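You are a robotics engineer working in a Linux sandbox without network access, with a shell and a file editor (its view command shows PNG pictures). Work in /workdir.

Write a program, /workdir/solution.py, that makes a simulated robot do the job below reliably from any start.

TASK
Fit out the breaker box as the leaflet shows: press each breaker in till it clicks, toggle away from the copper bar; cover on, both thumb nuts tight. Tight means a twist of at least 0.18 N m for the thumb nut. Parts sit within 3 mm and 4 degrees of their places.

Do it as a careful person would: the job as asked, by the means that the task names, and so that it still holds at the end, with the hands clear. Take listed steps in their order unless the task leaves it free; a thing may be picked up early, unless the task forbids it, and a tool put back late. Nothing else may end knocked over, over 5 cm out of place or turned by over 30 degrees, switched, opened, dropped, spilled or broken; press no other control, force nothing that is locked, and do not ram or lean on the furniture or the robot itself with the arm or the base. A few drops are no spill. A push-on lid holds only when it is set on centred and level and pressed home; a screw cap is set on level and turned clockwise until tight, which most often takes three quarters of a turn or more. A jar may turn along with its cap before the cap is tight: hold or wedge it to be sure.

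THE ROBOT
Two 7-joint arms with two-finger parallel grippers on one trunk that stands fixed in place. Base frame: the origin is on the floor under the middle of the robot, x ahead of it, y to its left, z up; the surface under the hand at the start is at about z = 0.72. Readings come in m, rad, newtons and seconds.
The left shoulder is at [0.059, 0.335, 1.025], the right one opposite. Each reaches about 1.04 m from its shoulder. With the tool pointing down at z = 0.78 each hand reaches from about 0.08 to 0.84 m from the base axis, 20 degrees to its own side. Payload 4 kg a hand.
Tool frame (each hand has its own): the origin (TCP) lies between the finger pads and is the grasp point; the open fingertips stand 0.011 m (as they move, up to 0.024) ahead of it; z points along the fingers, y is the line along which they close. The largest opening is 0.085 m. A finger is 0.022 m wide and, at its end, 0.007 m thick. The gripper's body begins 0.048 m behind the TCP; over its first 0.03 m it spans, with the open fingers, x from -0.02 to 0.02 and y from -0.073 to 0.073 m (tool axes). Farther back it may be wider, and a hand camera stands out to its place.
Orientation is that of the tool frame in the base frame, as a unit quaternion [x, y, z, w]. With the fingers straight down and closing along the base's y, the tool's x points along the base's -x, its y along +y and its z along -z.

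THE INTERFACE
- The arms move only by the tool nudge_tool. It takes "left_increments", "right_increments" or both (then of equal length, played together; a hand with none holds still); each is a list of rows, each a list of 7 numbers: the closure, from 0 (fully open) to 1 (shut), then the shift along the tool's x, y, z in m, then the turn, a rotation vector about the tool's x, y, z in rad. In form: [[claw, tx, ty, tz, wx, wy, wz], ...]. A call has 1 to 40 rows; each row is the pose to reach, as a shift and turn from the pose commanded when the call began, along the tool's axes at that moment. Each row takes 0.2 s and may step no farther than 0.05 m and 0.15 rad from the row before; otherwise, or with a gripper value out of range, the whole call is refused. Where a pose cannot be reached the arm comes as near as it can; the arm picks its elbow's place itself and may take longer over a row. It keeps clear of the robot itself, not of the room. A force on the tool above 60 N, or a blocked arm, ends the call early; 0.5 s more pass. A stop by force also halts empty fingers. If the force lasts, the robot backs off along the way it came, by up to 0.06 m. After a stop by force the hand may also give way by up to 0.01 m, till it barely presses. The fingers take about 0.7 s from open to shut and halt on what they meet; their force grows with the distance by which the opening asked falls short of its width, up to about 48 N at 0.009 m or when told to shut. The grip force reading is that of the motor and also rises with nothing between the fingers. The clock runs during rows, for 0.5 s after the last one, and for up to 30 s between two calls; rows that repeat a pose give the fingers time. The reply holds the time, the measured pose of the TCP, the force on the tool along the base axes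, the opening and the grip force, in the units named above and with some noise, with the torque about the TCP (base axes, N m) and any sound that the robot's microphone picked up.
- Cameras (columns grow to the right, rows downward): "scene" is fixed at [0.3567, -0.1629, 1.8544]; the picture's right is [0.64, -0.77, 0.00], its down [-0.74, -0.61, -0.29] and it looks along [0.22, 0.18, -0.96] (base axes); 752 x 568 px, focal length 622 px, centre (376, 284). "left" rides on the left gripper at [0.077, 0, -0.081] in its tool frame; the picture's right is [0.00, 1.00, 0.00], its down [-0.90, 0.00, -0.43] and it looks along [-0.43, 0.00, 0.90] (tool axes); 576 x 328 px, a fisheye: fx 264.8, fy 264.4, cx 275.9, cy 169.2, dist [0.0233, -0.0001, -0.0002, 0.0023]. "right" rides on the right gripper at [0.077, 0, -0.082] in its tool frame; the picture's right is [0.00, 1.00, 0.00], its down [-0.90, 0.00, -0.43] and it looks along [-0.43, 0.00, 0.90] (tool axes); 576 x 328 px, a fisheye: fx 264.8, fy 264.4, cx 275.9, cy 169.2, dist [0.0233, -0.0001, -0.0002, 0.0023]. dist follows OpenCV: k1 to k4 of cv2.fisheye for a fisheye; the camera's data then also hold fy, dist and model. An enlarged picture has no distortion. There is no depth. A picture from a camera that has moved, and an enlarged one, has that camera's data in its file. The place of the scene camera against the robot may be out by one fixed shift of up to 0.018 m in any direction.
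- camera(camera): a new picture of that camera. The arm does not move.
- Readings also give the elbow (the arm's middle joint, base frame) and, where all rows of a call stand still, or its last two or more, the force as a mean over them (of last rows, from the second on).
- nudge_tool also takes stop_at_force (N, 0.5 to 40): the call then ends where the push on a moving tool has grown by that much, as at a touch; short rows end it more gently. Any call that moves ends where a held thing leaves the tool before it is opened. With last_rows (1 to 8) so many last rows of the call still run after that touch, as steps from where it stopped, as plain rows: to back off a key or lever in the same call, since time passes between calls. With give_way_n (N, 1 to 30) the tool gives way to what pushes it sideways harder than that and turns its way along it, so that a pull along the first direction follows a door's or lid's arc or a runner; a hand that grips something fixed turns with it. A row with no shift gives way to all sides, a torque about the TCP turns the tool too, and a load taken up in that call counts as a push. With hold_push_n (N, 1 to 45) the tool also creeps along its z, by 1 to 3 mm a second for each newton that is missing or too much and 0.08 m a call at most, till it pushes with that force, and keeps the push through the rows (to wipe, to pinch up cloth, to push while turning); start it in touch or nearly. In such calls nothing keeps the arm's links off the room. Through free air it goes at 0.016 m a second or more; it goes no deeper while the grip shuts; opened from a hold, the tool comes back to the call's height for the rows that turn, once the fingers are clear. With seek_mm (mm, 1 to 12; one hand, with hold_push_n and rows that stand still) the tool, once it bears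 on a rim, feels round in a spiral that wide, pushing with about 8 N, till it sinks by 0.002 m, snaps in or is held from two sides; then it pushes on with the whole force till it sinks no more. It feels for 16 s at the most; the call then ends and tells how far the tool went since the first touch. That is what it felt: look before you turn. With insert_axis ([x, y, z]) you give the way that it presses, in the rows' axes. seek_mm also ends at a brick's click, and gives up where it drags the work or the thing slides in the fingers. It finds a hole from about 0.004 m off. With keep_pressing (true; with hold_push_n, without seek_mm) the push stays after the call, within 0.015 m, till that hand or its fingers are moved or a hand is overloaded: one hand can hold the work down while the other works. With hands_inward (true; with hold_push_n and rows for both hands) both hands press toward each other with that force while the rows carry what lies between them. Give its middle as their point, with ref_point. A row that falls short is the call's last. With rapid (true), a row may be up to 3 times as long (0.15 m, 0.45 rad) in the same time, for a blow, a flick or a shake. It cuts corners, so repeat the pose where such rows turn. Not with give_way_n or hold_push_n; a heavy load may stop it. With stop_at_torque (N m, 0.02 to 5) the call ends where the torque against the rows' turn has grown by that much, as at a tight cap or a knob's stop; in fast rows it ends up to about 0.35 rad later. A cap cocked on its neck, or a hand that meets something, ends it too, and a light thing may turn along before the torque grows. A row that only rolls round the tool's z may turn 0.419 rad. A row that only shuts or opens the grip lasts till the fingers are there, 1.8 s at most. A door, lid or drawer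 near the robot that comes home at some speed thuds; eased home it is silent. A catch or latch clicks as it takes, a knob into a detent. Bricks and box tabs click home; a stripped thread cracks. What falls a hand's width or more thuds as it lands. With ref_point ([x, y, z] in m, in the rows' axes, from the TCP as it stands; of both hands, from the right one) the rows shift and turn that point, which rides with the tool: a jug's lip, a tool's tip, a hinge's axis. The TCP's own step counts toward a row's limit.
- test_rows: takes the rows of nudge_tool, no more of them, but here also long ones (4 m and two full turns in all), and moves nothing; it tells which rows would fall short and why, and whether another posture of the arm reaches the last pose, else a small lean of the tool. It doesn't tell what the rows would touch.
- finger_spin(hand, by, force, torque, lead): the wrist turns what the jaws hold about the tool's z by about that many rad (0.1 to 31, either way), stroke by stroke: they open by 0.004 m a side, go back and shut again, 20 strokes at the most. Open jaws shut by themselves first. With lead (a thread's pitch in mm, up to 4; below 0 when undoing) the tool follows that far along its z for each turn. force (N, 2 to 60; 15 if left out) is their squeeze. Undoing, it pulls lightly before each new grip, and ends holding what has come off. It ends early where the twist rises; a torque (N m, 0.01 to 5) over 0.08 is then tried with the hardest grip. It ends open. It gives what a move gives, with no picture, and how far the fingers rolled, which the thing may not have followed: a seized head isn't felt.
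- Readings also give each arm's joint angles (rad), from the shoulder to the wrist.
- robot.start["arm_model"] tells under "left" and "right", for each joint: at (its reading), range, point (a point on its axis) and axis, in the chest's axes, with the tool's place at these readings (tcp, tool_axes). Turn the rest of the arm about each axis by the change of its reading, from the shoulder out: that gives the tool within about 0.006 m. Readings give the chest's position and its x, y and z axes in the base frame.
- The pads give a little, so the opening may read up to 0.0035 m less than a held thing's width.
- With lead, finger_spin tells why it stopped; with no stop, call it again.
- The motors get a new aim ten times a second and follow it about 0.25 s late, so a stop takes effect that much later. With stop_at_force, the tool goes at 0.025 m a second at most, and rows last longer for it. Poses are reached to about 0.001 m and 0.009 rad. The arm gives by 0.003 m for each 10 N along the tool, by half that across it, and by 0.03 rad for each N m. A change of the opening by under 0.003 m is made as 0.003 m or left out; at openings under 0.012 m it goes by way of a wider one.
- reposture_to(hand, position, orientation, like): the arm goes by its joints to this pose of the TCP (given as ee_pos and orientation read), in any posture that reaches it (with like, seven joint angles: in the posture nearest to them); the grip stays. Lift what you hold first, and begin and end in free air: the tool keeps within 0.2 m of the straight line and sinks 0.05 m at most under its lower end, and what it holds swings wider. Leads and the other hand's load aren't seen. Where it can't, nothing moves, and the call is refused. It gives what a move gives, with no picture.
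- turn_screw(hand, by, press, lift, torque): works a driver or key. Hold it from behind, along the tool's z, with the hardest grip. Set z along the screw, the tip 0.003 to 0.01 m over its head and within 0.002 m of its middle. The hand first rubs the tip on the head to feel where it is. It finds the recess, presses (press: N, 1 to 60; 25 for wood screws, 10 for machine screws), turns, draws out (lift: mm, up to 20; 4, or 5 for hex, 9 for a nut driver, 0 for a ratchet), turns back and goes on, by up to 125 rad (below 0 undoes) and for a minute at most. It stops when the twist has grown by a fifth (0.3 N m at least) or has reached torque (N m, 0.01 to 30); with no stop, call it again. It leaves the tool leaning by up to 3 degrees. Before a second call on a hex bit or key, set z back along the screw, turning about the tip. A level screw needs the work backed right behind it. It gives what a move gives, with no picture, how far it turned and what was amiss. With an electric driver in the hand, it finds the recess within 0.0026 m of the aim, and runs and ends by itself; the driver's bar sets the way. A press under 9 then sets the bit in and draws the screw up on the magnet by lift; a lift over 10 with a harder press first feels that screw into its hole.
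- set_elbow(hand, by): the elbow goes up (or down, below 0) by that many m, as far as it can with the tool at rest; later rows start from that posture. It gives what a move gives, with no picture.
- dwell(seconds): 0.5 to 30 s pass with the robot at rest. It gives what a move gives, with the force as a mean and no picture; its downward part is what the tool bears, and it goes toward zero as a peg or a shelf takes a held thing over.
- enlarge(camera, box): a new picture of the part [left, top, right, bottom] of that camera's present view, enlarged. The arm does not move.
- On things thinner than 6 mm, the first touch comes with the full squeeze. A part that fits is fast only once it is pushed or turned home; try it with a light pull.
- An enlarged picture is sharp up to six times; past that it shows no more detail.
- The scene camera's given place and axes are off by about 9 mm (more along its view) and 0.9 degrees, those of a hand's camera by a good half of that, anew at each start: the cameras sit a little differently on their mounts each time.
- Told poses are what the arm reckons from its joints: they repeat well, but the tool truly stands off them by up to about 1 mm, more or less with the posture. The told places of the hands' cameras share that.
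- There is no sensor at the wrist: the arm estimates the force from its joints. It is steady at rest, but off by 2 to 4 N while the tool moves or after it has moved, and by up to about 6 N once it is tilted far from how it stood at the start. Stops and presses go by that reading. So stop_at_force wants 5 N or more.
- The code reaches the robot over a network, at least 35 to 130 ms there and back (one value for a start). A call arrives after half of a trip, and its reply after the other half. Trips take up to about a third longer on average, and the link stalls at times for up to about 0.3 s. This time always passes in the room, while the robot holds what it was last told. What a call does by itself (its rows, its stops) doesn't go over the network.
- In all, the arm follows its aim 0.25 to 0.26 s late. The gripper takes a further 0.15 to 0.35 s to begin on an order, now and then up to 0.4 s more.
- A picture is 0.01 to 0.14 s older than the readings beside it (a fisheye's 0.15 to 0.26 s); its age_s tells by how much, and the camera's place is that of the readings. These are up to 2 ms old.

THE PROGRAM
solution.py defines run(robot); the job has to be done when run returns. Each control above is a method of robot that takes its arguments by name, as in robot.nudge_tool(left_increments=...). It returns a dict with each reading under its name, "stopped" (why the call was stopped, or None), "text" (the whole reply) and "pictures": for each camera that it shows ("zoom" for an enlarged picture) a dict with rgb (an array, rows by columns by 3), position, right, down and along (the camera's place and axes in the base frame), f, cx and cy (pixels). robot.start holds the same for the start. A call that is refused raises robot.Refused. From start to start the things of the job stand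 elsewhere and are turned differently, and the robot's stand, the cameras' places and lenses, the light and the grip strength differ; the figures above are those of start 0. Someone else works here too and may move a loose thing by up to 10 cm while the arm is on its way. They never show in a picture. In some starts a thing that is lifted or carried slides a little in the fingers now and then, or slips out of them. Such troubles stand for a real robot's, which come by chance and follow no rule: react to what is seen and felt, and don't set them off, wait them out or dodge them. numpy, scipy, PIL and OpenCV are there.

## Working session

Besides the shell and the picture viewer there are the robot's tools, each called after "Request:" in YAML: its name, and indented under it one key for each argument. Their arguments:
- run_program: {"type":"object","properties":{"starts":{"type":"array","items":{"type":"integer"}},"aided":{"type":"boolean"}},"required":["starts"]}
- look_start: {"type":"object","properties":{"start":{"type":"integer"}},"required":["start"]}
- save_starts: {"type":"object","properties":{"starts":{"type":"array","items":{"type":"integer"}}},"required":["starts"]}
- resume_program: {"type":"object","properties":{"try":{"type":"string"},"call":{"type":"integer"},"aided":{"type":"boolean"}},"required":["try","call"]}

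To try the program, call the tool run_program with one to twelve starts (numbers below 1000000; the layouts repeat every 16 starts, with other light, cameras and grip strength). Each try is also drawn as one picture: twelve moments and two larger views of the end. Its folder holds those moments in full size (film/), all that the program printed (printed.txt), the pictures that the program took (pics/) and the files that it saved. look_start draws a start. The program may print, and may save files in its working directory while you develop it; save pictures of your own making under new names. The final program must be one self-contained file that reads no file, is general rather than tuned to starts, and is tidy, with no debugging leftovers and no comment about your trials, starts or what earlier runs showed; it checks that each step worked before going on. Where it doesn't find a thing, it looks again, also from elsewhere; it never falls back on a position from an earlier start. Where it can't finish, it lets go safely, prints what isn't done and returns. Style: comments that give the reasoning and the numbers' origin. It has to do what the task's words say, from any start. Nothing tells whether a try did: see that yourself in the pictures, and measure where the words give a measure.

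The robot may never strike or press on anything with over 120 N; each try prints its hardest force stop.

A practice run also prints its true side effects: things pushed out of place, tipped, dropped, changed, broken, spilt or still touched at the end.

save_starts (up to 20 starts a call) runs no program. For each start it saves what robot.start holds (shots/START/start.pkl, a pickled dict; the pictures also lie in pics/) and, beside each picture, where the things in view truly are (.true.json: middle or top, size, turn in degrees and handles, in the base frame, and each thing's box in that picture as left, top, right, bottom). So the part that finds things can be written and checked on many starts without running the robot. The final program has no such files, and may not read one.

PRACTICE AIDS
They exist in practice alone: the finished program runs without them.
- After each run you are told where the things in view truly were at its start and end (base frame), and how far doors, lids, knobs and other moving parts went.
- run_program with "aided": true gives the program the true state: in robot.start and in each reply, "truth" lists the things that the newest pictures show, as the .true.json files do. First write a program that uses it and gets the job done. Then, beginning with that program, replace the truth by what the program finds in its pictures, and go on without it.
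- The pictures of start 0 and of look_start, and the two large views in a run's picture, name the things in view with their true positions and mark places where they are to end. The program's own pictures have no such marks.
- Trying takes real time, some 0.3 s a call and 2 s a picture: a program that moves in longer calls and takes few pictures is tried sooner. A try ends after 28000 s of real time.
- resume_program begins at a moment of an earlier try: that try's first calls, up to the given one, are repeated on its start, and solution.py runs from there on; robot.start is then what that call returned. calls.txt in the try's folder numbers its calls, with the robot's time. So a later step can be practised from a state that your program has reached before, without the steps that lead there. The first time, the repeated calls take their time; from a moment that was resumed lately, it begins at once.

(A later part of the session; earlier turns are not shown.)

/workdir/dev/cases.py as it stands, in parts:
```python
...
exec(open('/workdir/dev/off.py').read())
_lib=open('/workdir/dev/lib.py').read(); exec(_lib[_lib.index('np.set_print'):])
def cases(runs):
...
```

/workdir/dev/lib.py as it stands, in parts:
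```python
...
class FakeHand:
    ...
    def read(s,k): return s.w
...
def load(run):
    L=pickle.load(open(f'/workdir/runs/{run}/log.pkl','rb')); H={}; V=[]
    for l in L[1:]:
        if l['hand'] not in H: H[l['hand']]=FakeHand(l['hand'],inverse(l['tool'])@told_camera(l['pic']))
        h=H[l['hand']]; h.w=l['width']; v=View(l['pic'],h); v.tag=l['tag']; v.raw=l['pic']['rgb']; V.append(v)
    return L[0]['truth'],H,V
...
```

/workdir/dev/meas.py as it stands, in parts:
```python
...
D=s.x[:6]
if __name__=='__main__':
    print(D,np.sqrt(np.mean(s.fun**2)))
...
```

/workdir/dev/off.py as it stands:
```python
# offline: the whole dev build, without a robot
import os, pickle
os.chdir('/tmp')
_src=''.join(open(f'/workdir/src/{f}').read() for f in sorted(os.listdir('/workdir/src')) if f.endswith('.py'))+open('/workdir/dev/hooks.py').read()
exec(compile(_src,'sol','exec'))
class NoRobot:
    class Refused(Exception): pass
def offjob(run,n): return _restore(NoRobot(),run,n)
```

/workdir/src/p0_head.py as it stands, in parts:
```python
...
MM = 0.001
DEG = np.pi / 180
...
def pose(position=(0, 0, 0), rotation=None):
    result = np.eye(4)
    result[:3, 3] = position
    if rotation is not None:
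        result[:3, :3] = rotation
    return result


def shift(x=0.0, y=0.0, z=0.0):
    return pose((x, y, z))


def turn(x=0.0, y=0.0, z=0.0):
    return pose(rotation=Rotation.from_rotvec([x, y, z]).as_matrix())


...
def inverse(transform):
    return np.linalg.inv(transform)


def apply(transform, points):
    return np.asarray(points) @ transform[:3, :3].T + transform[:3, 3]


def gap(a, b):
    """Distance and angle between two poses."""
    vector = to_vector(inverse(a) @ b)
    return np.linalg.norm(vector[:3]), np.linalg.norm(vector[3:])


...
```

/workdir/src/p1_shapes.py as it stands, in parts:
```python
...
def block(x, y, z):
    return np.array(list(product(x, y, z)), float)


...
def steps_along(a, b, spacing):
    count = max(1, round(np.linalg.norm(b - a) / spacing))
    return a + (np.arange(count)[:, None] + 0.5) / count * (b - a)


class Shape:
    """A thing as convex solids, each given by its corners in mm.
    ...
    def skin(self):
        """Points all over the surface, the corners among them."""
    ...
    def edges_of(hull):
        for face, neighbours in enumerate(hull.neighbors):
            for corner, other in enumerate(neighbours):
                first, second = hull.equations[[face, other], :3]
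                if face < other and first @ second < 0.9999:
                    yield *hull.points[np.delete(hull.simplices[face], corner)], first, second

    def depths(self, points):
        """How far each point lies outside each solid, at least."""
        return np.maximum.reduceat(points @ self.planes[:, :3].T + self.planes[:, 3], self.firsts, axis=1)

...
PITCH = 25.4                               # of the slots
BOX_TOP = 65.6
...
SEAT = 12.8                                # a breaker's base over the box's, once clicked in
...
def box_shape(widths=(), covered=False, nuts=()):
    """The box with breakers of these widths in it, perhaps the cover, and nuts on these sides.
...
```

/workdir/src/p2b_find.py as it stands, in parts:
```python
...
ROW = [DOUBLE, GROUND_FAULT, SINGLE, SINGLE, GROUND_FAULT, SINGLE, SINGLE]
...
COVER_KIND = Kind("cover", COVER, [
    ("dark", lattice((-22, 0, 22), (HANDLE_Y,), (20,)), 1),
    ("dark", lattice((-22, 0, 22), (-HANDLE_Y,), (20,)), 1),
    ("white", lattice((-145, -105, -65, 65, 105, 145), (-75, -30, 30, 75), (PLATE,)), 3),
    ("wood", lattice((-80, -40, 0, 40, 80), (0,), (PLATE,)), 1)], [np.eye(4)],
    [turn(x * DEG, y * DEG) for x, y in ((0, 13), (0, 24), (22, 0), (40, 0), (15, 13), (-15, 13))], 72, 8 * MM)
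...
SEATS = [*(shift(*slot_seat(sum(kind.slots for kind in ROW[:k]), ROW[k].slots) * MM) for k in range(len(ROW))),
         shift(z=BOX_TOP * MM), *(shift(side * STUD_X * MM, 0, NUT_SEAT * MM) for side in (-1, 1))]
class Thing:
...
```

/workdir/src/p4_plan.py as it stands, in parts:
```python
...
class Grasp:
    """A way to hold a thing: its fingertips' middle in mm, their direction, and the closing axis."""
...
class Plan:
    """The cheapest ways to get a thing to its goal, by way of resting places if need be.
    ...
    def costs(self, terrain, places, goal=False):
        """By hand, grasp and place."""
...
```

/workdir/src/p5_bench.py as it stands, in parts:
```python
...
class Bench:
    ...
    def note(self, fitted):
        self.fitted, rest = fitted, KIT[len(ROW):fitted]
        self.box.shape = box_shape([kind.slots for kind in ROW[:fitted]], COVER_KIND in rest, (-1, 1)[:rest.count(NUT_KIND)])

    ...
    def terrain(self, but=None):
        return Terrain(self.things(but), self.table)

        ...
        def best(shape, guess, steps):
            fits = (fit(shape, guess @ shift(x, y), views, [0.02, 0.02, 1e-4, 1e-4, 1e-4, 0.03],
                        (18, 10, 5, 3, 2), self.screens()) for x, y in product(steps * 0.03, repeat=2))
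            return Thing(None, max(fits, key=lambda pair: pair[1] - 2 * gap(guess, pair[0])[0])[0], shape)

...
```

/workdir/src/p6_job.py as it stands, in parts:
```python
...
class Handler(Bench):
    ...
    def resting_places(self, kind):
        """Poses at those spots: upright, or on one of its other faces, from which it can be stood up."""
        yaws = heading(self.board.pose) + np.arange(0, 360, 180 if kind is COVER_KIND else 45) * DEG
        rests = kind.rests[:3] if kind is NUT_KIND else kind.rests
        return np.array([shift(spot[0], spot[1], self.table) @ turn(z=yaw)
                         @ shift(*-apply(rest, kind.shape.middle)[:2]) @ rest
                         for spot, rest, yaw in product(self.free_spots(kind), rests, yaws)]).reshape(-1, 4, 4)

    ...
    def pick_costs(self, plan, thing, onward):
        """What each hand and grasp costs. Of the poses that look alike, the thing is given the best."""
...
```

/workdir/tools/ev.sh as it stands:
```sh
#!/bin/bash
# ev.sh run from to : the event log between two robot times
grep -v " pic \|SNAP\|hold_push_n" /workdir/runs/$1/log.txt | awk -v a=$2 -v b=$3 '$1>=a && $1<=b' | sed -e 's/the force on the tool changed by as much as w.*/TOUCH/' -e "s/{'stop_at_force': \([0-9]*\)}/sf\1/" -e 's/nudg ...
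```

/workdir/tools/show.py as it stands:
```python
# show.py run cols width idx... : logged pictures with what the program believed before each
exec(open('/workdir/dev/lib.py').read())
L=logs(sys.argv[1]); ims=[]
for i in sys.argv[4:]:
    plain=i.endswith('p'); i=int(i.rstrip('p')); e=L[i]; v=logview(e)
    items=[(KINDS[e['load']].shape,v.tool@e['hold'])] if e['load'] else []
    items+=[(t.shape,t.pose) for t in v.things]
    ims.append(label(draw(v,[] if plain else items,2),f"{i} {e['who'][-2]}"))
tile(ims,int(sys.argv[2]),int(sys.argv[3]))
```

View /workdir/runs/034_start50/film.png

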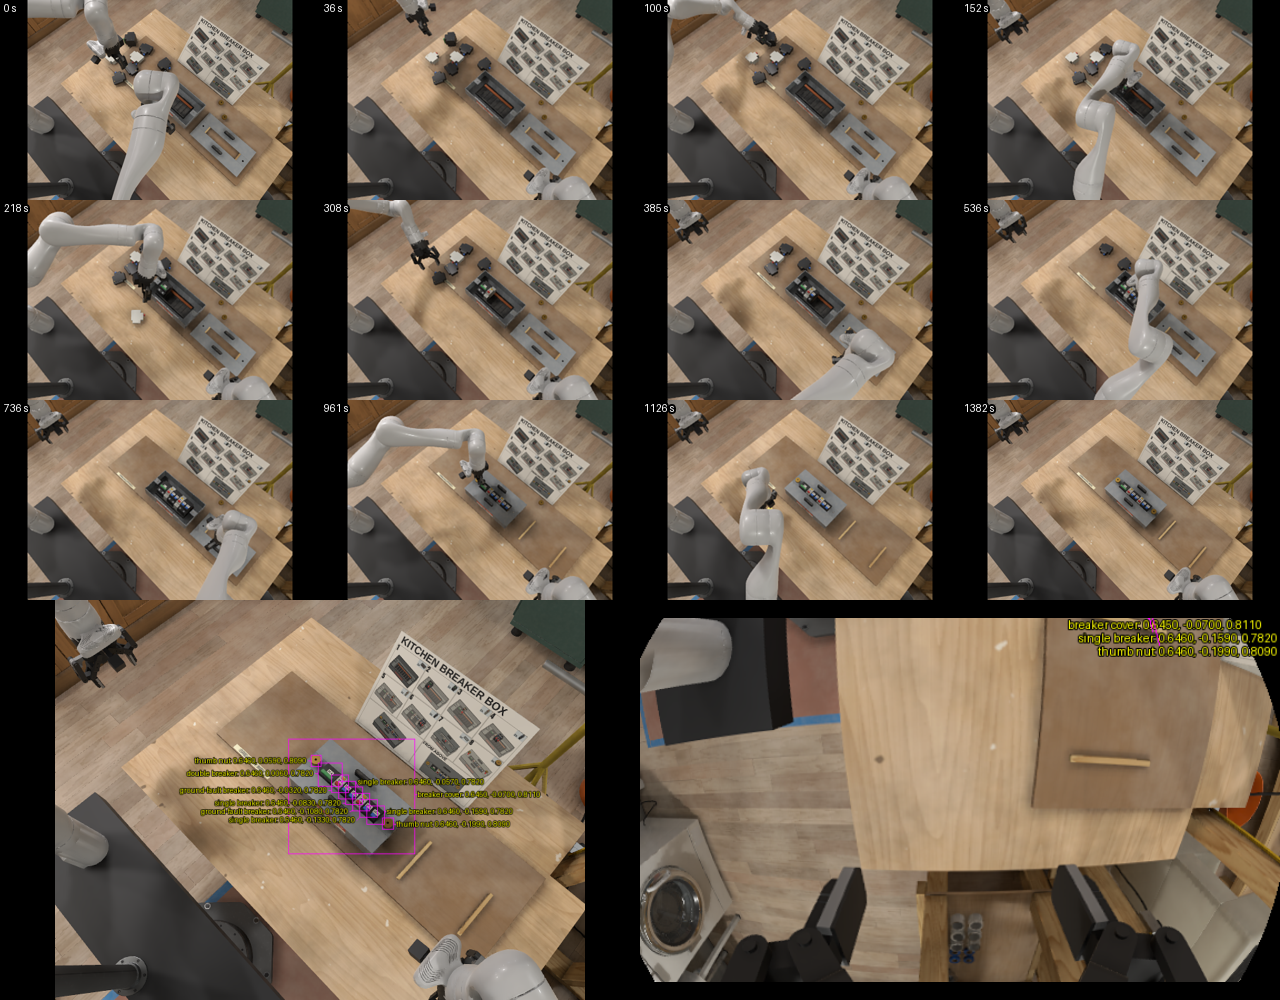

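```bash
cd /workdir && tools/ev.sh 034_start49 150 215 | cut -c1-190; echo; tools/ev.sh 034_start50 1030 1135 | cut -c1-190; grep -m3 "STOCK " runs/034_start50/log.txt | cut -c1-600
```

```text
 153.2 PICK left double [384.3 -19.9 756.6] tilt 0 width 40 final True fwd [ 0. 0. -1.] tooltilt 0
 165.2 confirm double True 0.82 2 [0.82, 0.81] [ 2.7 -1.2 0.9 0. -0. 0.4]
 168.6 #75 l sf8 p [385.6 -22.1 820.7] F [-0.8 0.3 0.4] w 54.4 
 170.4 #76 l sf8 p [385.1 -23.1 800. ] F [0.3 0.6 1.2] w 54.4 row 2  TOUCH
 171.7 #77 l sf8 p [385. -23.5 799.8] F [ 0. -0.7 2. ] w 54.4 row 2  TOUCH
 172.6 #78 l sf8 p [385.7 -23.3 799.6] F [-2. 0.8 8.9] w 54.7 
 173.3 TROUBLE in pick ('the fingers met something on their way to the double',) [385.3 -22.6 757.5]
 173.3 FREE_HANDS 34.7
 178.1 #80 l sf20 p [385.8 -22.2 919.5] F [ 0.3 1.1 -2.7] w 54.4 
 178.1 TAKE_STOCK 34.7
 184.6 box True 0.94 0.94 5 [ 0.6 0.9 -0. -0.1]
 184.6 confirm double True 0.0 55 [0.89, 0.9] [-13.8 55.6 -0.5 -0. -0. 2.2]
 184.6 STOCK [('gro', [541, 532, 743], 81), ('gro', [683, 403, 745], 90), ('sin', [740, 490, 746], 90), ('sin', [744, 289, 745], 90), ('sin', [458, 25
 184.6 FIT_BREAKER 37.1
 184.6 PICK left double [414.6 26.6 757. ] tilt 0 width 40 final True fwd [ 0. 0. -1.] tooltilt 0
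 191.1 confirm double True 0.89 2 [0.89, 0.89] [-0.3 -0.7 0.9 0. 0. 0.1]
 194.6 #88 l sf8 p [413.6 26.8 820.7] F [-0.2 -0.1 0.4] w 54.4 
 196.3 #89 l sf8 p [413.9 25.8 795.9] F [-0.9 1.2 2.8] w 54.4 
 200.2 #91 l sf20 p [414.1 25.6 830.8] F [ 0.6 1.1 -3.1] w 40.0 
 200.2 hold True 0.98 0.98 1 [-0.1 0. 0.3 0. 0.2 0.1]
 203.9 hold True 0.88 0.88 1 [-0.1 0. 0.2 0. 0.3 0. ]
 203.9 box True 0.98 0.98 5 [-0.2 -1.2 0. 0. ]
 207.6 #96 l sf8 p [594.5 156.4 835.3] F [-0.9 0.7 -1.3] w 40.0 
 207.6 lower -> -0.1 in box [-76.9 0.4 28.7 -0. -0. -0.3]
 207.6 hold True 0.84 0.84 1 [-0.1 0. 0.2 0. 0.4 -0. ]
 207.6 box True 0.91 0.93 5 [-0.9 0. 0. -0. ]
 208.7 #98 l sf10 p [595. 156.1 829. ] F [-1.9 -0.5 -1.3] w 40.0 
 208.7 lower -> -0.4 in box [-75.5 0.9 22.4 -0. -0.2 -0.2]
 210.0 #99 l sf6 p [595.4 156.1 821.3] F [-0.2 0.5 -2.2] w 40.0 row 2  TOUCH
 210.0 lower -> 2.9 in box [-75.5 1.3 14.7 -0. -0.2 -0.2]

 1033.4 box True 0.88 0.88 5 [-0.4 1.3 0. -0.1]
 1033.4 ON STUD [1.0, 1.0, 1.0] [ 0.6 0.1 1. -0. 0. -0. ]
 1033.4 START_NUT 103.0
 1033.4 PICK right thumb nut [ 816.7 -265.4 740. ] tilt 0 width 26 final False fwd [-0.2 -0.3 -0.9] tooltilt 20
 1047.4 confirm thumb nut True 0.83 76 [0.93, 0.86] [ 2.7 1.9 -2.1 7.2 -2.8 -60.1]
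 1047.4 PICK right thumb nut [ 814.5 -265.6 737.9] tilt 7 width 26 final False fwd [-0.3 0.2 -0.9] tooltilt 13
 1054.6 confirm thumb nut True 0.93 85 [0.88, 0.91] [-1.8 0.6 2.2 2.7 6.9 -0. ]
 1054.6 PICK right thumb nut [ 815.6 -265.3 739.9] tilt 0 width 26 final False fwd [ 0.2 0.3 -0.9] tooltilt 20
 1062.6 confirm thumb nut True 0.88 67 [0.95, 0.88] [ -0. -2.5 -0.8 -6.5 -3.7 -45. ]
 1062.6 PICK right thumb nut [ 814.9 -266.6 739. ] tilt 7 width 26 final False fwd [-0.2 -0.3 -0.9] tooltilt 15
 1069.1 confirm thumb nut True 0.86 61 [0.96, 0.96] [ 2.3 2.4 -3.9 7.2 -8. -21.7]
 1069.1 MAKE_ROOM 128.8
 1069.1 TROUBLE in make_room ('no hand gets at the thumb nut',) [ 813.2 -268. 735.2]
 1069.1 FREE_HANDS 128.8
 1078.0 #421 r sf20 p [ 803.7 -269.9 920. ] F [-0.3 -0.1 -0.7] w 84.8 
 1078.0 TAKE_STOCK 128.8
 1083.9 box True 0 0 0 [ 0. 0. 0. -0.]
 1083.9 confirm thumb nut True 0.97 59 [0.97, 0.94] [ 0.1 0.2 -0.2 0.7 -0.7 -0.1]
 1083.9 STOCK [('thu', [815, -266, 740], 0)] missing []
 1083.9 START_NUT 131.1
 1083.9 PICK right thumb nut [ 815.1 -265.7 740.3] tilt 0 width 26 final False fwd [-0.2 -0.3 -0.9] tooltilt 20
 1094.0 confirm thumb nut True 0.88 59 [0.94, 0.9] [-0.2 1. -1. 3.7 -0.3 -0.1]
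 1097.9 #430 r sf8 p [ 803.4 -271.7 785.5] F [-0.1 1.3 -1.1] w 39.9 
 1099.6 #431 r sf8 p [ 809.8 -268.5 761.5] F [ 0.2 1. -1.7] w 39.9 
 1103.5 #433 r sf20 p [ 810. -268.5 796.3] F [ 1.2 0.8 -1.7] w 26.0 
 1103.5 hold True 0.99 0.99 1 [-0.7 0. 0.3 -0. 3.6 -0. ]
 1103.5 SET_ASIDE 136.4
 1110.2 hold True 0.95 0.95 1 [-0.7 0. 0.2 -0. 3.9 0. ]
 1112.2 #438 r sf6 p [440.3 67.7 749.5] F [-0.1 2.4 1.7] w 26.0 
 1112.2 lower -> 0.9 in box [-140.5 -211.3 -12.5 -0.1 0.3 -0.1]
 1115.5 PICK right thumb nut [434.7 70.9 727.9] tilt 0 width 26 final True fwd [ 0. 0. -1.] tooltilt 0
 1123.6 confirm thumb nut True 0.94 66 [0.94, 0.94] [-0.1 0.3 0.1 -0. -0. -0.6]
 1127.5 #444 r sf8 p [434.8 71.3 776.4] F [-0.9 -0.1 -1.7] w 39.9 
 1129.2 #445 r sf8 p [435.3 70.8 750.9] F [-0.2 0.5 -2. ] w 39.9 
 1133.0 #447 r sf20 p [435.2 71.3 786.7] F [-0.2 1.6 -2.1] w 26.0 
 1133.0 hold True 0.96 0.96 1 [-0.1 0. 0. 0. -0.1 0. ]
   31.1 TAKE_STOCK 4.1
   57.6 STOCK {'fallen': False} [('dou', [749, 408, 752], 97), ('gro', [681, 286, 745], 90), ('gro', [591, 389, 741], 90), ('sin', [525, 263, 744], 83), ('sin', [764, 286, 745], 90), ('sin', [619, 246, 745], 90), ('sin', [770, 124, 743], 90), ('cov', [644, -410, 753], 0), ('thu', [761, -331, 740], 0), ('thu', [815, -266, 740], 0)] missing []
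  210.1 TAKE_STOCK 37.7
```

```bash
cd /workdir && python3 tools/show.py 033_start100 3 520 253 254 255 && grep -n "SNAP 752" -A40 runs/033_start100/log.txt | cut -c1-170 | sed 's/  */ /g'
```

```text
757: 1717.8 SNAP 752 dropped
758- 1717.8 TROUBLE in fit_breaker ('dropped on purpose',) [517. -70.7 876.6]
759- 1717.8 FREE_HANDS 453.1
760- 1717.8 TAKE_STOCK 453.1
761- 1719.8 #754 pic 253 r look_at look_round
762- 1723.1 #756 pic 254 r look_at look_round
763- 1723.1 box True 0.67 0.67 5 [ 0.6 -0.2 0. 0.3]
764- 1723.1 confirm cover True 0.86 2 [0.86, 0.81] [ 0.3 -0.6 1.9 -0.3 -0.3 -0. ]
765- 1723.1 confirm thumb nut True 0.99 72 [0.99, 0.96] [-1.6 0.2 1.2 -0. -0. -0.2]
766- 1723.1 confirm single breaker False 0.49 77 [0.22, 0.44] [ 0. 0. 0. 0. -0. 0.]
767- 1723.1 STOCK [('sin', [779, 367, 745], 90), ('cov', [593, -311, 755], 0), ('thu', [712, -259, 742], 0), ('thu', [754, 86, 740], 0)] missing ['single breaker', 'grou
768- 1732.5 #758 pic 255 r look_at take_stock
769- 1732.5 box True 0.68 0.68 5 [-0.2 0. 0. -0.1]
770- 1732.5 confirm cover True 0.86 2 [0.86, 0.81] [-0. -0. 0. -0. 0. -0.]
771- 1732.5 confirm thumb nut True 0.99 78 [0.99, 0.96] [-0. 0. 0.1 -0. 0. -0.2]
772- 1732.5 confirm ground-fault breaker True 0.91 1 [0.91] [-0.6 0. -0. 0. 0.7 0.2]
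773- 1765.2 #760 pic 256 r look_at look_round
774- 1768.8 #762 pic 257 r look_at look_round
775- 1768.8 confirm single breaker False 0.11 37 [0.26, 0.12] [ 0. 0. -0. -0. -0. -0.]
776- 1768.8 STOCK {'fallen': True} [('sin', [779, 367, 745], 90), ('cov', [593, -311, 755], 0), ('thu', [712, -259, 742], 0), ('thu', [754, 86, 740], 0), ('gro', [595, -4
777- 1774.6 #764 pic 258 r look_at sweep
778- 1776.8 #766 pic 259 r look_at sweep
779- 1778.9 #768 pic 260 r look_at sweep
780- 1781.2 #770 pic 261 r look_at sweep
781- 1791.3 #773 pic 262 l look_at sweep
782- 1793.5 #775 pic 263 l look_at sweep
783- 1795.7 #777 pic 264 l look_at sweep
784- 1798.1 #779 pic 265 l look_at sweep
785- 1798.1 box True 0.65 0.72 5 [-2.4 1.9 0. -0.1]
786- 1798.1 confirm single breaker True 0.85 2 [0.85, 0.86] [-0.4 -0.4 -0.2 -0. -0. -0. ]
787- 1798.1 confirm cover True 0.97 2 [0.97, 0.97] [-1.2 0. -2.1 0.3 0.3 0.1]
788- 1798.1 confirm thumb nut True 0.84 56 [0.86, 0.86] [ 1.3 -0.2 -2.1 0. -0. -0. ]
789- 1798.1 confirm thumb nut True 0.76 67 [0.79, 0.78] [-0.1 0.3 0.6 0. -0. 0.5]
790- 1798.1 confirm ground-fault breaker True 0.74 36 [0.29, 0.73] [-1.8 0.2 0.5 -0.2 0.2 0.8]
791- 1798.1 STOCK {'fallen': False} [('sin', [779, 366, 745], 90), ('cov', [593, -310, 753], 0), ('thu', [713, -259, 740], 0), ('thu', [754, 86, 741], 0), ('gro', [595, -
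792- 1805.0 #781 pic 266 l look_at sweep
793- 1808.0 #783 pic 267 l look_at sweep
794- 1811.4 #785 pic 268 l look_at sweep
795- 1814.2 #787 pic 269 l look_at sweep
796- 1817.1 #789 pic 270 l look_at sweep
797- 1819.9 #791 pic 271 l look_at sweep
```

View /tmp/m.png

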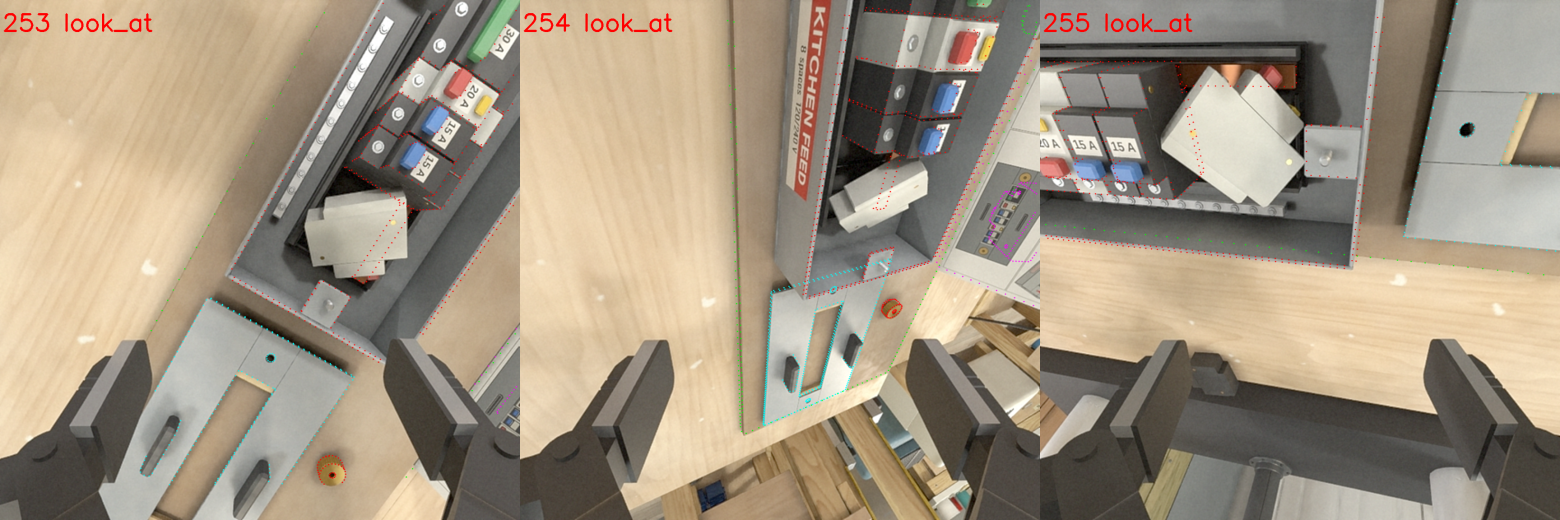

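```bash
mkdir -p /workdir/dev && cd /workdir && cat > dev/fall.py <<'EOF'
# offline: my own little rigid-body model, for plausible resting poses of breakers dropped over the box
import sys
exec(open('/workdir/dev/lib.py').read())
def edge_points(shape, sp):
    P=[shape.corners]
    for h in shape.hulls:
        for a,b,*_ in Shape.edges_of(h): P.append(steps_along(a,b,sp))
    return np.vstack(P)
def pen(shape, pts):
    d=pts@shape.planes[:,:3].T+shape.planes[:,3]
    m=np.maximum.reduceat(d,shape.firsts,axis=1); i,s=np.nonzero(m<0)
    if not len(i): return i,np.zeros(0),np.zeros((0,3))
    ends=np.r_[shape.firsts[1:],len(shape.planes)]; col=np.arange(len(shape.planes))
    dd=np.where((col>=shape.firsts[s,None])&(col<ends[s,None]),d[i],-9); j=dd.argmax(1)
    return i,-m[i,s],shape.planes[j,:3]
def world(k):
    widths=[x.slots for x in ROW[:k]]; b=box_shape(widths)
    sol=[h.points/MM for h in b.hulls]
    # thick walls' outside is not needed; dividers, the terminal bar and the board are
    sol+=[block((x*PITCH-.5,x*PITCH+.5),(-37,20),(0,SEAT+5.5)) for x in range(-4,5) if x>=sum(widths)-4]
    sol+=[block((-90,90),(-62,-54),(0,14)),block((-500,500),(-400,400),(-50,0))]
    return Shape(plain=sol)
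def drop(kind,W,WP,T,v,w,steps=3500,dt=2.5e-4,mu=0.45):
    S=kind.shape; P=edge_points(S,0.012); c=S.skin.mean(0); m=0.12
    e=S.bounds[1]-S.bounds[0]; I=m/12*np.array([e[1]**2+e[2]**2,e[0]**2+e[2]**2,e[0]**2+e[1]**2])*0.85
    R=T[:3,:3].copy(); x=apply(T,c); still=0
    for it in range(steps):
        if it%40==0: near=WP[np.linalg.norm(WP-x,axis=1)<S.radius+0.025]
        pw=(P-c)@R.T+x; i,d,n=pen(W,pw); p=pw[i]
        if len(near):
            i2,d2,n2=pen(S,(near-x)@R+c); p=np.vstack([p,near[i2]]); d=np.r_[d,d2]; n=np.vstack([n,-n2@R.T])
        F=np.array([0,0,-9.81*m]); M=np.zeros(3)
        if len(d):
            r=p-x; vel=v+np.cross(w,r); vn=np.sum(vel*n,1); N=max(len(d),3)
            fn=np.maximum(60000*np.minimum(d,0.0012)-70*vn,0)/N; vt=vel-vn[:,None]*n; s=np.linalg.norm(vt,axis=1)
            f=fn[:,None]*n-vt*(np.minimum(mu*fn/np.maximum(s,1e-9),120/N))[:,None]
            F=F+f.sum(0); M=np.cross(r,f).sum(0)
        v=v+F/m*dt; w=w+R@((R.T@M)/I)*dt; x=x+v*dt; R=cv2.Rodrigues(w*dt)[0]@R
        still=still+1 if (np.linalg.norm(v)<0.006 and np.linalg.norm(w)<0.2) else 0
        if still>150: break
    return pose(x-R@c,R),still>150
if __name__=='__main__':
    rng=np.random.default_rng(int(sys.argv[1])); out=[]; Ws={k:world(k) for k in range(7)}; WPs={k:edge_points(Ws[k],0.005) for k in Ws}
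    for n in range(int(sys.argv[2])):
        k=n%7; kind=ROW[k]; r=rng.uniform(0,0.11); a=-np.pi/2+rng.uniform(-1.3,1.3); u=np.array([np.cos(a),np.sin(a),0])
        T=shift(*r*u+[0,0,0.085+0.02*rng.random()])@SEATS[k]@turn(z=rng.normal(0,5)*r)
        T,ok=drop(kind,Ws[k],WPs[k],T,-u*rng.uniform(0,0.18),rng.normal(0,1.2,3))
        out.append((k,T,ok))
    pickle.dump(out,open(f'/workdir/dev/falls{sys.argv[1]}.pkl','wb'))
    print(len(out),sum(o[2] for o in out))
EOF
export OMP_NUM_THREADS=1 OPENBLAS_NUM_THREADS=1; time (python3 dev/fall.py 1 140 & python3 dev/fall.py 2 140; wait)
```

```text
140 96
140 82
real	3m3.108s
user	5m46.411s
sys	0m0.511s
```

```bash
cd /workdir && cat > dev/rescue.py <<'EOF'
# offline: which fallen poses the planner has a grasp for
exec(open('/workdir/dev/off.py').read())
import glob
F=[f for p in sorted(glob.glob('/workdir/dev/falls*.pkl')) for f in pickle.load(open(p,'rb'))]
def setups(part=0,parts=1,run='034_start51'):
    n=min(k for k in pickle.load(open(f'/workdir/runs/{run}/snaps.pkl','rb')) if k!='start')
    job=offjob(run,n); keep=[t for t in job.loose if t.kind in (COVER_KIND,)]; plans={}
    for i,(k,T,ok) in enumerate(F):
        if i%parts!=part: continue
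        kind=ROW[k]; m=apply(T,kind.shape.middle)
        if not np.all(np.abs(m[:2])<[0.15,0.08]) or m[2]<0: continue
        if np.all(np.less(gap(SEATS[k],T),(0.005,4*DEG))): continue
        job.note(k); job.loose=list(keep)
        if k not in plans: plans[k]=Plan(job.hands,job.terrain(),kind,job.box.pose@SEATS[k],job.resting_places(kind))
        t=Thing(kind,job.box.pose@T); job.loose.append(t)
        yield i,k,job,t,plans[k],m
EOF
cat > /tmp/r1.py <<'EOF'
exec(open('/workdir/dev/rescue.py').read())
res=[]
for i,k,job,t,plan,m in setups(int(sys.argv[1]),2):
    c=job.pick_costs(plan,t,np.minimum(plan.onward,25)).min()
    up=(inverse(job.box.pose)@t.pose)[2,:3]
    res.append((i,k,np.isfinite(c)))
    if not np.isfinite(c): print(i,k,(m*1e3).round(),(up*10).round(),F[i][2],flush=True)
print(len(res),sum(r[2] for r in res))
pickle.dump(res,open(f'/tmp/res{sys.argv[1]}.pkl','wb'))
EOF
export OMP_NUM_THREADS=1 OPENBLAS_NUM_THREADS=1; time (python3 /tmp/r1.py 0 > /tmp/o0 & python3 /tmp/r1.py 1 > /tmp/o1; wait); cat /tmp/o0 /tmp/o1 | head -90
```

```text
24 3 [ 55. -19.  35.] [10. -1.  1.] False
32 4 [112.   6.  30.] [-9. -2. -5.] True
68 5 [85. 28. 48.] [ 8. -3. -6.] True
80 3 [ 42. -42.  52.] [-7. -6. -4.] True
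82 5 [ 80. -33.  44.] [10. -0.  3.] True
94 3 [29.  6. 48.] [ 3. -5. -8.] False
110 5 [ 68. -20.  50.] [-1. -6. -8.] True
118 6 [112. -32.  61.] [ 4.  1. -9.] True
130 4 [ 61. -21.  36.] [10. -1.  1.] True
134 1 [71.  4. 33.] [-10.  -1.   0.] True
150 3 [97.  2. 35.] [-9.  2. -4.] False
158 4 [ 88. -23.  44.] [-9. -2.  3.] False
172 4 [ 73. -44.  54.] [-7. -6.  3.] False
192 3 [86.  0. 33.] [-10.   0.  -2.] True
214 4 [ 91. -40.  46.] [-8. -5.  0.] True
228 4 [ 70. -43.  39.] [ 9. -1. -4.] False
230 6 [118.  30.  69.] [-7. -7. -1.] True
240 2 [-13. -32.  63.] [ 0. 10.  3.] False
242 4 [ 66. -41.  43.] [-8. -0. -6.] True
256 4 [ 81. -41.  47.] [-8. -3.  5.] True
258 6 [ 96. -34.  63.] [ 6. -6.  5.] True
121 100
9 2 [-12.  11.  61.] [ 1. -9.  4.] True
43 1 [ 7. 35. 38.] [-10.  -2.   1.] True
47 5 [86. 18. 50.] [-7. -5. -6.] False
53 4 [85. 21. 34.] [10.  1. -2.] False
55 6 [92. 22. 52.] [ 0. -8. -7.] True
61 5 [ 93. -38.  58.] [-8.  2.  6.] True
67 4 [92. 34. 37.] [-10.   1.   1.] True
73 3 [ 64. -21.  36.] [10. -1.  1.] False
81 4 [ 82. -29.  36.] [-10.  -1.   2.] True
103 5 [ 86. -40.  46.] [ 7. -5. -5.] True
115 3 [23. 40. 56.] [ 5. -0. -9.] True
137 4 [22. 65. 39.] [ 0. 10. -0.] True
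149 2 [ 5. 18. 52.] [ 1. -8. -5.] False
167 6 [117.  35.  61.] [ -2. -10.  -1.] True
187 5 [86.  4. 48.] [ 1. -5. -8.] False
193 4 [108. -60.  47.] [-0. -6.  8.] False
209 6 [ 96. -32.  58.] [-5.  5. -7.] True
211 1 [-20.  -3.  50.] [ 0. -8. -6.] False
225 1 [-38.  21.  61.] [ 1. -9.  5.] True
249 4 [90.  2. 41.] [-9. -2.  3.] True
267 1 [-13.   5.  49.] [ 8. -6.  2.] True
119 98
real	0m30.638s
user	0m59.662s
sys	0m0.878s
```

```bash
cd /workdir && cat > /tmp/r2.py <<'EOF'
exec(open('/workdir/dev/rescue.py').read())
def tight_grasps(thing, play=4.0):
    skin, down, grasps = thing.shape.skin / MM, -thing.pose[2, :3], []
    for k, angle in product(range(3), np.arange(24) * 15 * DEG):
        closing = np.eye(3)[k]
        forward = np.cos(angle) * np.eye(3)[k - 1] + np.sin(angle) * np.eye(3)[k - 2]
        if forward @ down < 0.5:
            continue
        axes = np.array([np.cross(closing, forward), closing, forward])
        x, y, z = axes @ skin.T
        for across in np.arange(x.min(), x.max(), 6):
            lane = np.abs(x - across) < 12.5
            for depth in z[lane].min() + np.array([6, 10, 15, 22, 30]):
                pad = lane & (z < depth + 1.5)
                low, high = y[pad].min(), y[pad].max()
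                inner = pad & (np.abs(x - across) < 10) & (z < depth - 1)
                patches = [np.c_[x, z][inner & (np.abs(y - face) < 1.2)] for face in (low, high)]
                if high - low > 78 or not all(map(len, patches)): continue
                opposite = np.sum(np.linalg.norm(patches[0][:, None] - patches[1], axis=2).min(axis=1) < 2.6)
                if opposite >= NMIN and z[np.abs(x - across) < 22].min() > depth - 52:
                    for flip in (1, -1):
                        grasps.append(Grasp(np.array([across, (low + high) / 2, depth]) @ axes, forward, flip * closing, round(high - low), 8 / opposite, play))
    return grasps
NMIN=int(sys.argv[2]); PLAY=float(sys.argv[3])
bad={r[0] for p in (0,1) for r in pickle.load(open(f'/tmp/res{p}.pkl','rb')) if not r[2]}
n=ok=0
for i,k,job,t,plan,m in setups(int(sys.argv[1]),2):
    if i not in bad: continue
    t0=time.time(); P=Plan.__new__(Plan); P.hands=job.hands; P.grasps=tight_grasps(t,PLAY)
    c=P.costs(job.terrain(t),t.pose[None])[:,:,0]; h,g=np.unravel_index(c.argmin(),c.shape); G=P.grasps[g]
    n+=1; ok+=np.isfinite(c.min())
    print(i,k,len(P.grasps),np.isfinite(c).any(0).sum(),round(c.min(),1),G.width,round(8/G.cost),round(time.time()-t0,1),flush=True)
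print(n,ok)
EOF
export OMP_NUM_THREADS=1 OPENBLAS_NUM_THREADS=1; time (python3 /tmp/r2.py 0 4 4 > /tmp/o0 & python3 /tmp/r2.py 1 4 4 > /tmp/o1; wait); paste /tmp/o0 /tmp/o1
```

```text
24 3 1024 144 0.4 65 11 0.6	9 2 1144 206 0.5 50 12 1.0
32 4 1068 77 0.6 74 26 0.5	43 1 926 66 0.7 74 14 0.5
68 5 1654 229 0.2 74 25 0.6	47 5 1466 185 0.3 74 27 0.8
80 3 1678 77 0.5 74 8 0.7	53 4 970 54 0.9 74 9 0.4
82 5 988 0 inf 58 4 0.2	55 6 1378 183 0.2 24 29 0.8
94 3 1512 99 0.3 24 15 0.7	61 5 1402 111 0.5 40 10 0.7
110 5 1490 189 0.3 24 18 0.7	67 4 928 26 2.3 74 13 0.3
118 6 1462 461 0.2 24 23 1.0	73 3 1024 147 0.4 65 11 0.5
130 4 956 55 0.7 74 17 0.3	81 4 926 27 0.5 68 9 0.3
134 1 926 129 0.4 40 13 0.5	103 5 1622 19 2.3 24 4 0.5
150 3 942 142 0.2 74 27 0.3	115 3 1356 307 0.2 74 20 0.8
158 4 890 195 0.7 74 19 0.4	137 4 1078 184 0.5 24 9 0.5
172 4 1462 72 1.0 74 7 0.5	149 2 1280 470 0.2 24 20 0.9
192 3 972 293 0.2 74 30 0.5	167 6 1130 570 0.1 24 36 0.8
214 4 1242 97 0.6 74 11 0.5	187 5 1444 308 0.2 24 42 0.8
228 4 960 38 0.8 74 11 0.3	193 4 1302 146 0.3 23 14 0.5
230 6 1512 230 0.3 50 13 0.8	209 6 1606 97 0.7 23 6 0.5
240 2 1140 492 0.2 24 31 0.8	211 1 1362 428 0.2 24 28 0.9
242 4 1492 82 0.6 74 27 0.6	225 1 1124 242 0.3 24 16 0.7
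256 4 1106 30 0.8 40 11 0.4	249 4 864 50 0.7 74 16 0.3
258 6 1558 27 1.8 24 20 0.5	267 1 1468 237 0.3 74 14 0.8
21 20	21 21
real	0m32.993s
user	1m3.467s
sys	0m0.349s
```

```bash
cd /workdir && cat > /tmp/r3.py <<'EOF'
exec(open('/workdir/dev/rescue.py').read())
def under(p,m): return np.any((np.abs(p[:,0])>(116-m)*MM)&(np.abs(p[:,1])<(13.6+m)*MM)&(p[:,2]<BOX_TOP*MM))
n=0
for i,(k,T,ok) in enumerate(F):
    kind=ROW[k]; m=apply(T,kind.shape.middle)
    if not np.all(np.abs(m[:2])<[0.15,0.08]) or m[2]<0: continue
    P=apply(T,kind.shape.skin)
    if not under(P,0): continue
    B=box_shape([x.slots for x in ROW[:k]]); best=(9,None); t0=time.time()
    for L,h,a in product((6,12,18,26,36),(2,8,16,26),np.arange(12)*30*DEG):
        v=np.array([L*np.cos(a),L*np.sin(a),h])*MM
        if under(P+v,2): continue
        d=-min(B.depths(P+v*s).min() for s in (.33,.66,1))
        c=max(d,0)+0.03*L*MM
        if c<best[0]: best=(c,v,d)
    n+=1; print(i,k,(m*1e3).round(),'start pen',round(-B.depths(P).min()*1e3,1),None if best[1] is None else ((best[1]*1e3).round(),round(best[2]*1e3,1)),round(time.time()-t0,1))
print(n)
EOF
python3 /tmp/r3.py
```

```text
4 4 [88. -6. 33.] start pen -0.1 (array([-16.,   9.,   8.]), np.float64(-0.8)) 0.4
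6 6 [100. -33.  81.] start pen 0.8 (array([-5., -3.,  8.]), np.float64(-1.0)) 1.7
10 3 [92. 14. 35.] start pen -0.0 (array([-16.,   9.,   2.]), np.float64(-0.3)) 0.2
32 4 [112.   6.  30.] start pen 0.0 (array([-31.,  18.,  26.]), np.float64(-1.5)) 0.0
41 6 [112. -41.  69.] start pen 0.1 (array([-0., -6.,  8.]), np.float64(-0.2)) 0.9
47 5 [86. 18. 50.] start pen 0.2 (array([-3., -5.,  2.]), np.float64(-0.7)) 0.7
53 4 [85. 21. 34.] start pen -0.1 (array([-10.,   6.,   2.]), np.float64(-0.2)) 0.3
57 1 [-102.  -40.   78.] start pen 0.6 (array([6., 0., 8.]), np.float64(-0.8)) 0.4
61 5 [ 93. -38.  58.] start pen 0.8 (array([5., 3., 8.]), np.float64(-0.0)) 0.7
67 4 [92. 34. 37.] start pen -0.0 (array([-10.,   6.,   2.]), np.float64(-0.2)) 0.3
69 6 [ 87. -38.  68.] start pen -0.0 (array([-3.,  5., 16.]), np.float64(-0.6)) 1.2
81 4 [ 82. -29.  36.] start pen 0.0 (array([-5.,  3.,  2.]), np.float64(-0.2)) 0.4
82 5 [ 80. -33.  44.] start pen 0.0 (array([ 3., -5., 26.]), np.float64(-0.0)) 0.5
86 2 [85. 16. 34.] start pen 0.0 (array([-10.,   6.,   2.]), np.float64(-0.4)) 0.2
97 6 [89. 39. 65.] start pen 0.0 (array([ 0., 12., 26.]), np.float64(-0.1)) 0.9
104 6 [99.  1. 56.] start pen -0.1 (array([ -0., -26.,  26.]), np.float64(-0.9)) 0.6
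117 5 [92.  3. 55.] start pen 0.1 (array([-5.,  3.,  2.]), np.float64(-0.1)) 0.6
123 4 [ 87. -23.  36.] start pen 0.0 (array([-5., -3.,  2.]), np.float64(-0.5)) 0.5
125 6 [ 82. -30.  85.] start pen 0.3 (array([3., 5., 8.]), np.float64(-0.0)) 1.9
129 3 [ 89. -12.  40.] start pen -1.4 (array([-6.,  0.,  2.]), np.float64(-1.5)) 0.3
150 3 [97.  2. 35.] start pen 0.8 (array([-23.,  13.,  16.]), np.float64(-1.1)) 0.1
158 4 [ 88. -23.  44.] start pen 0.3 (array([-10.,   6.,   2.]), np.float64(-0.7)) 0.4
186 4 [88. -3. 51.] start pen 0.3 (array([-5.,  3.,  8.]), np.float64(-0.7)) 0.7
192 3 [86.  0. 33.] start pen 0.0 (array([-12.,   0.,   2.]), np.float64(-0.1)) 0.3
199 3 [ 83. -31.  37.] start pen -0.0 (array([-5.,  3.,  2.]), np.float64(-0.8)) 0.4
209 6 [ 96. -32.  58.] start pen 0.0 (array([-6.,  0., 26.]), np.float64(-0.0)) 1.0
247 2 [89. 10. 35.] start pen -0.4 (array([-18.,   0.,   2.]), np.float64(-1.0)) 0.1
249 4 [90.  2. 41.] start pen 0.6 (array([-12.,   0.,  26.]), np.float64(-0.3)) 0.3
258 6 [ 96. -34.  63.] start pen -0.2 (array([-3., -5., 16.]), np.float64(-1.0)) 1.0
271 5 [ 88. -18.  41.] start pen 0.1 (array([ -0., -18.,   8.]), np.float64(0.1)) 0.5
30
```

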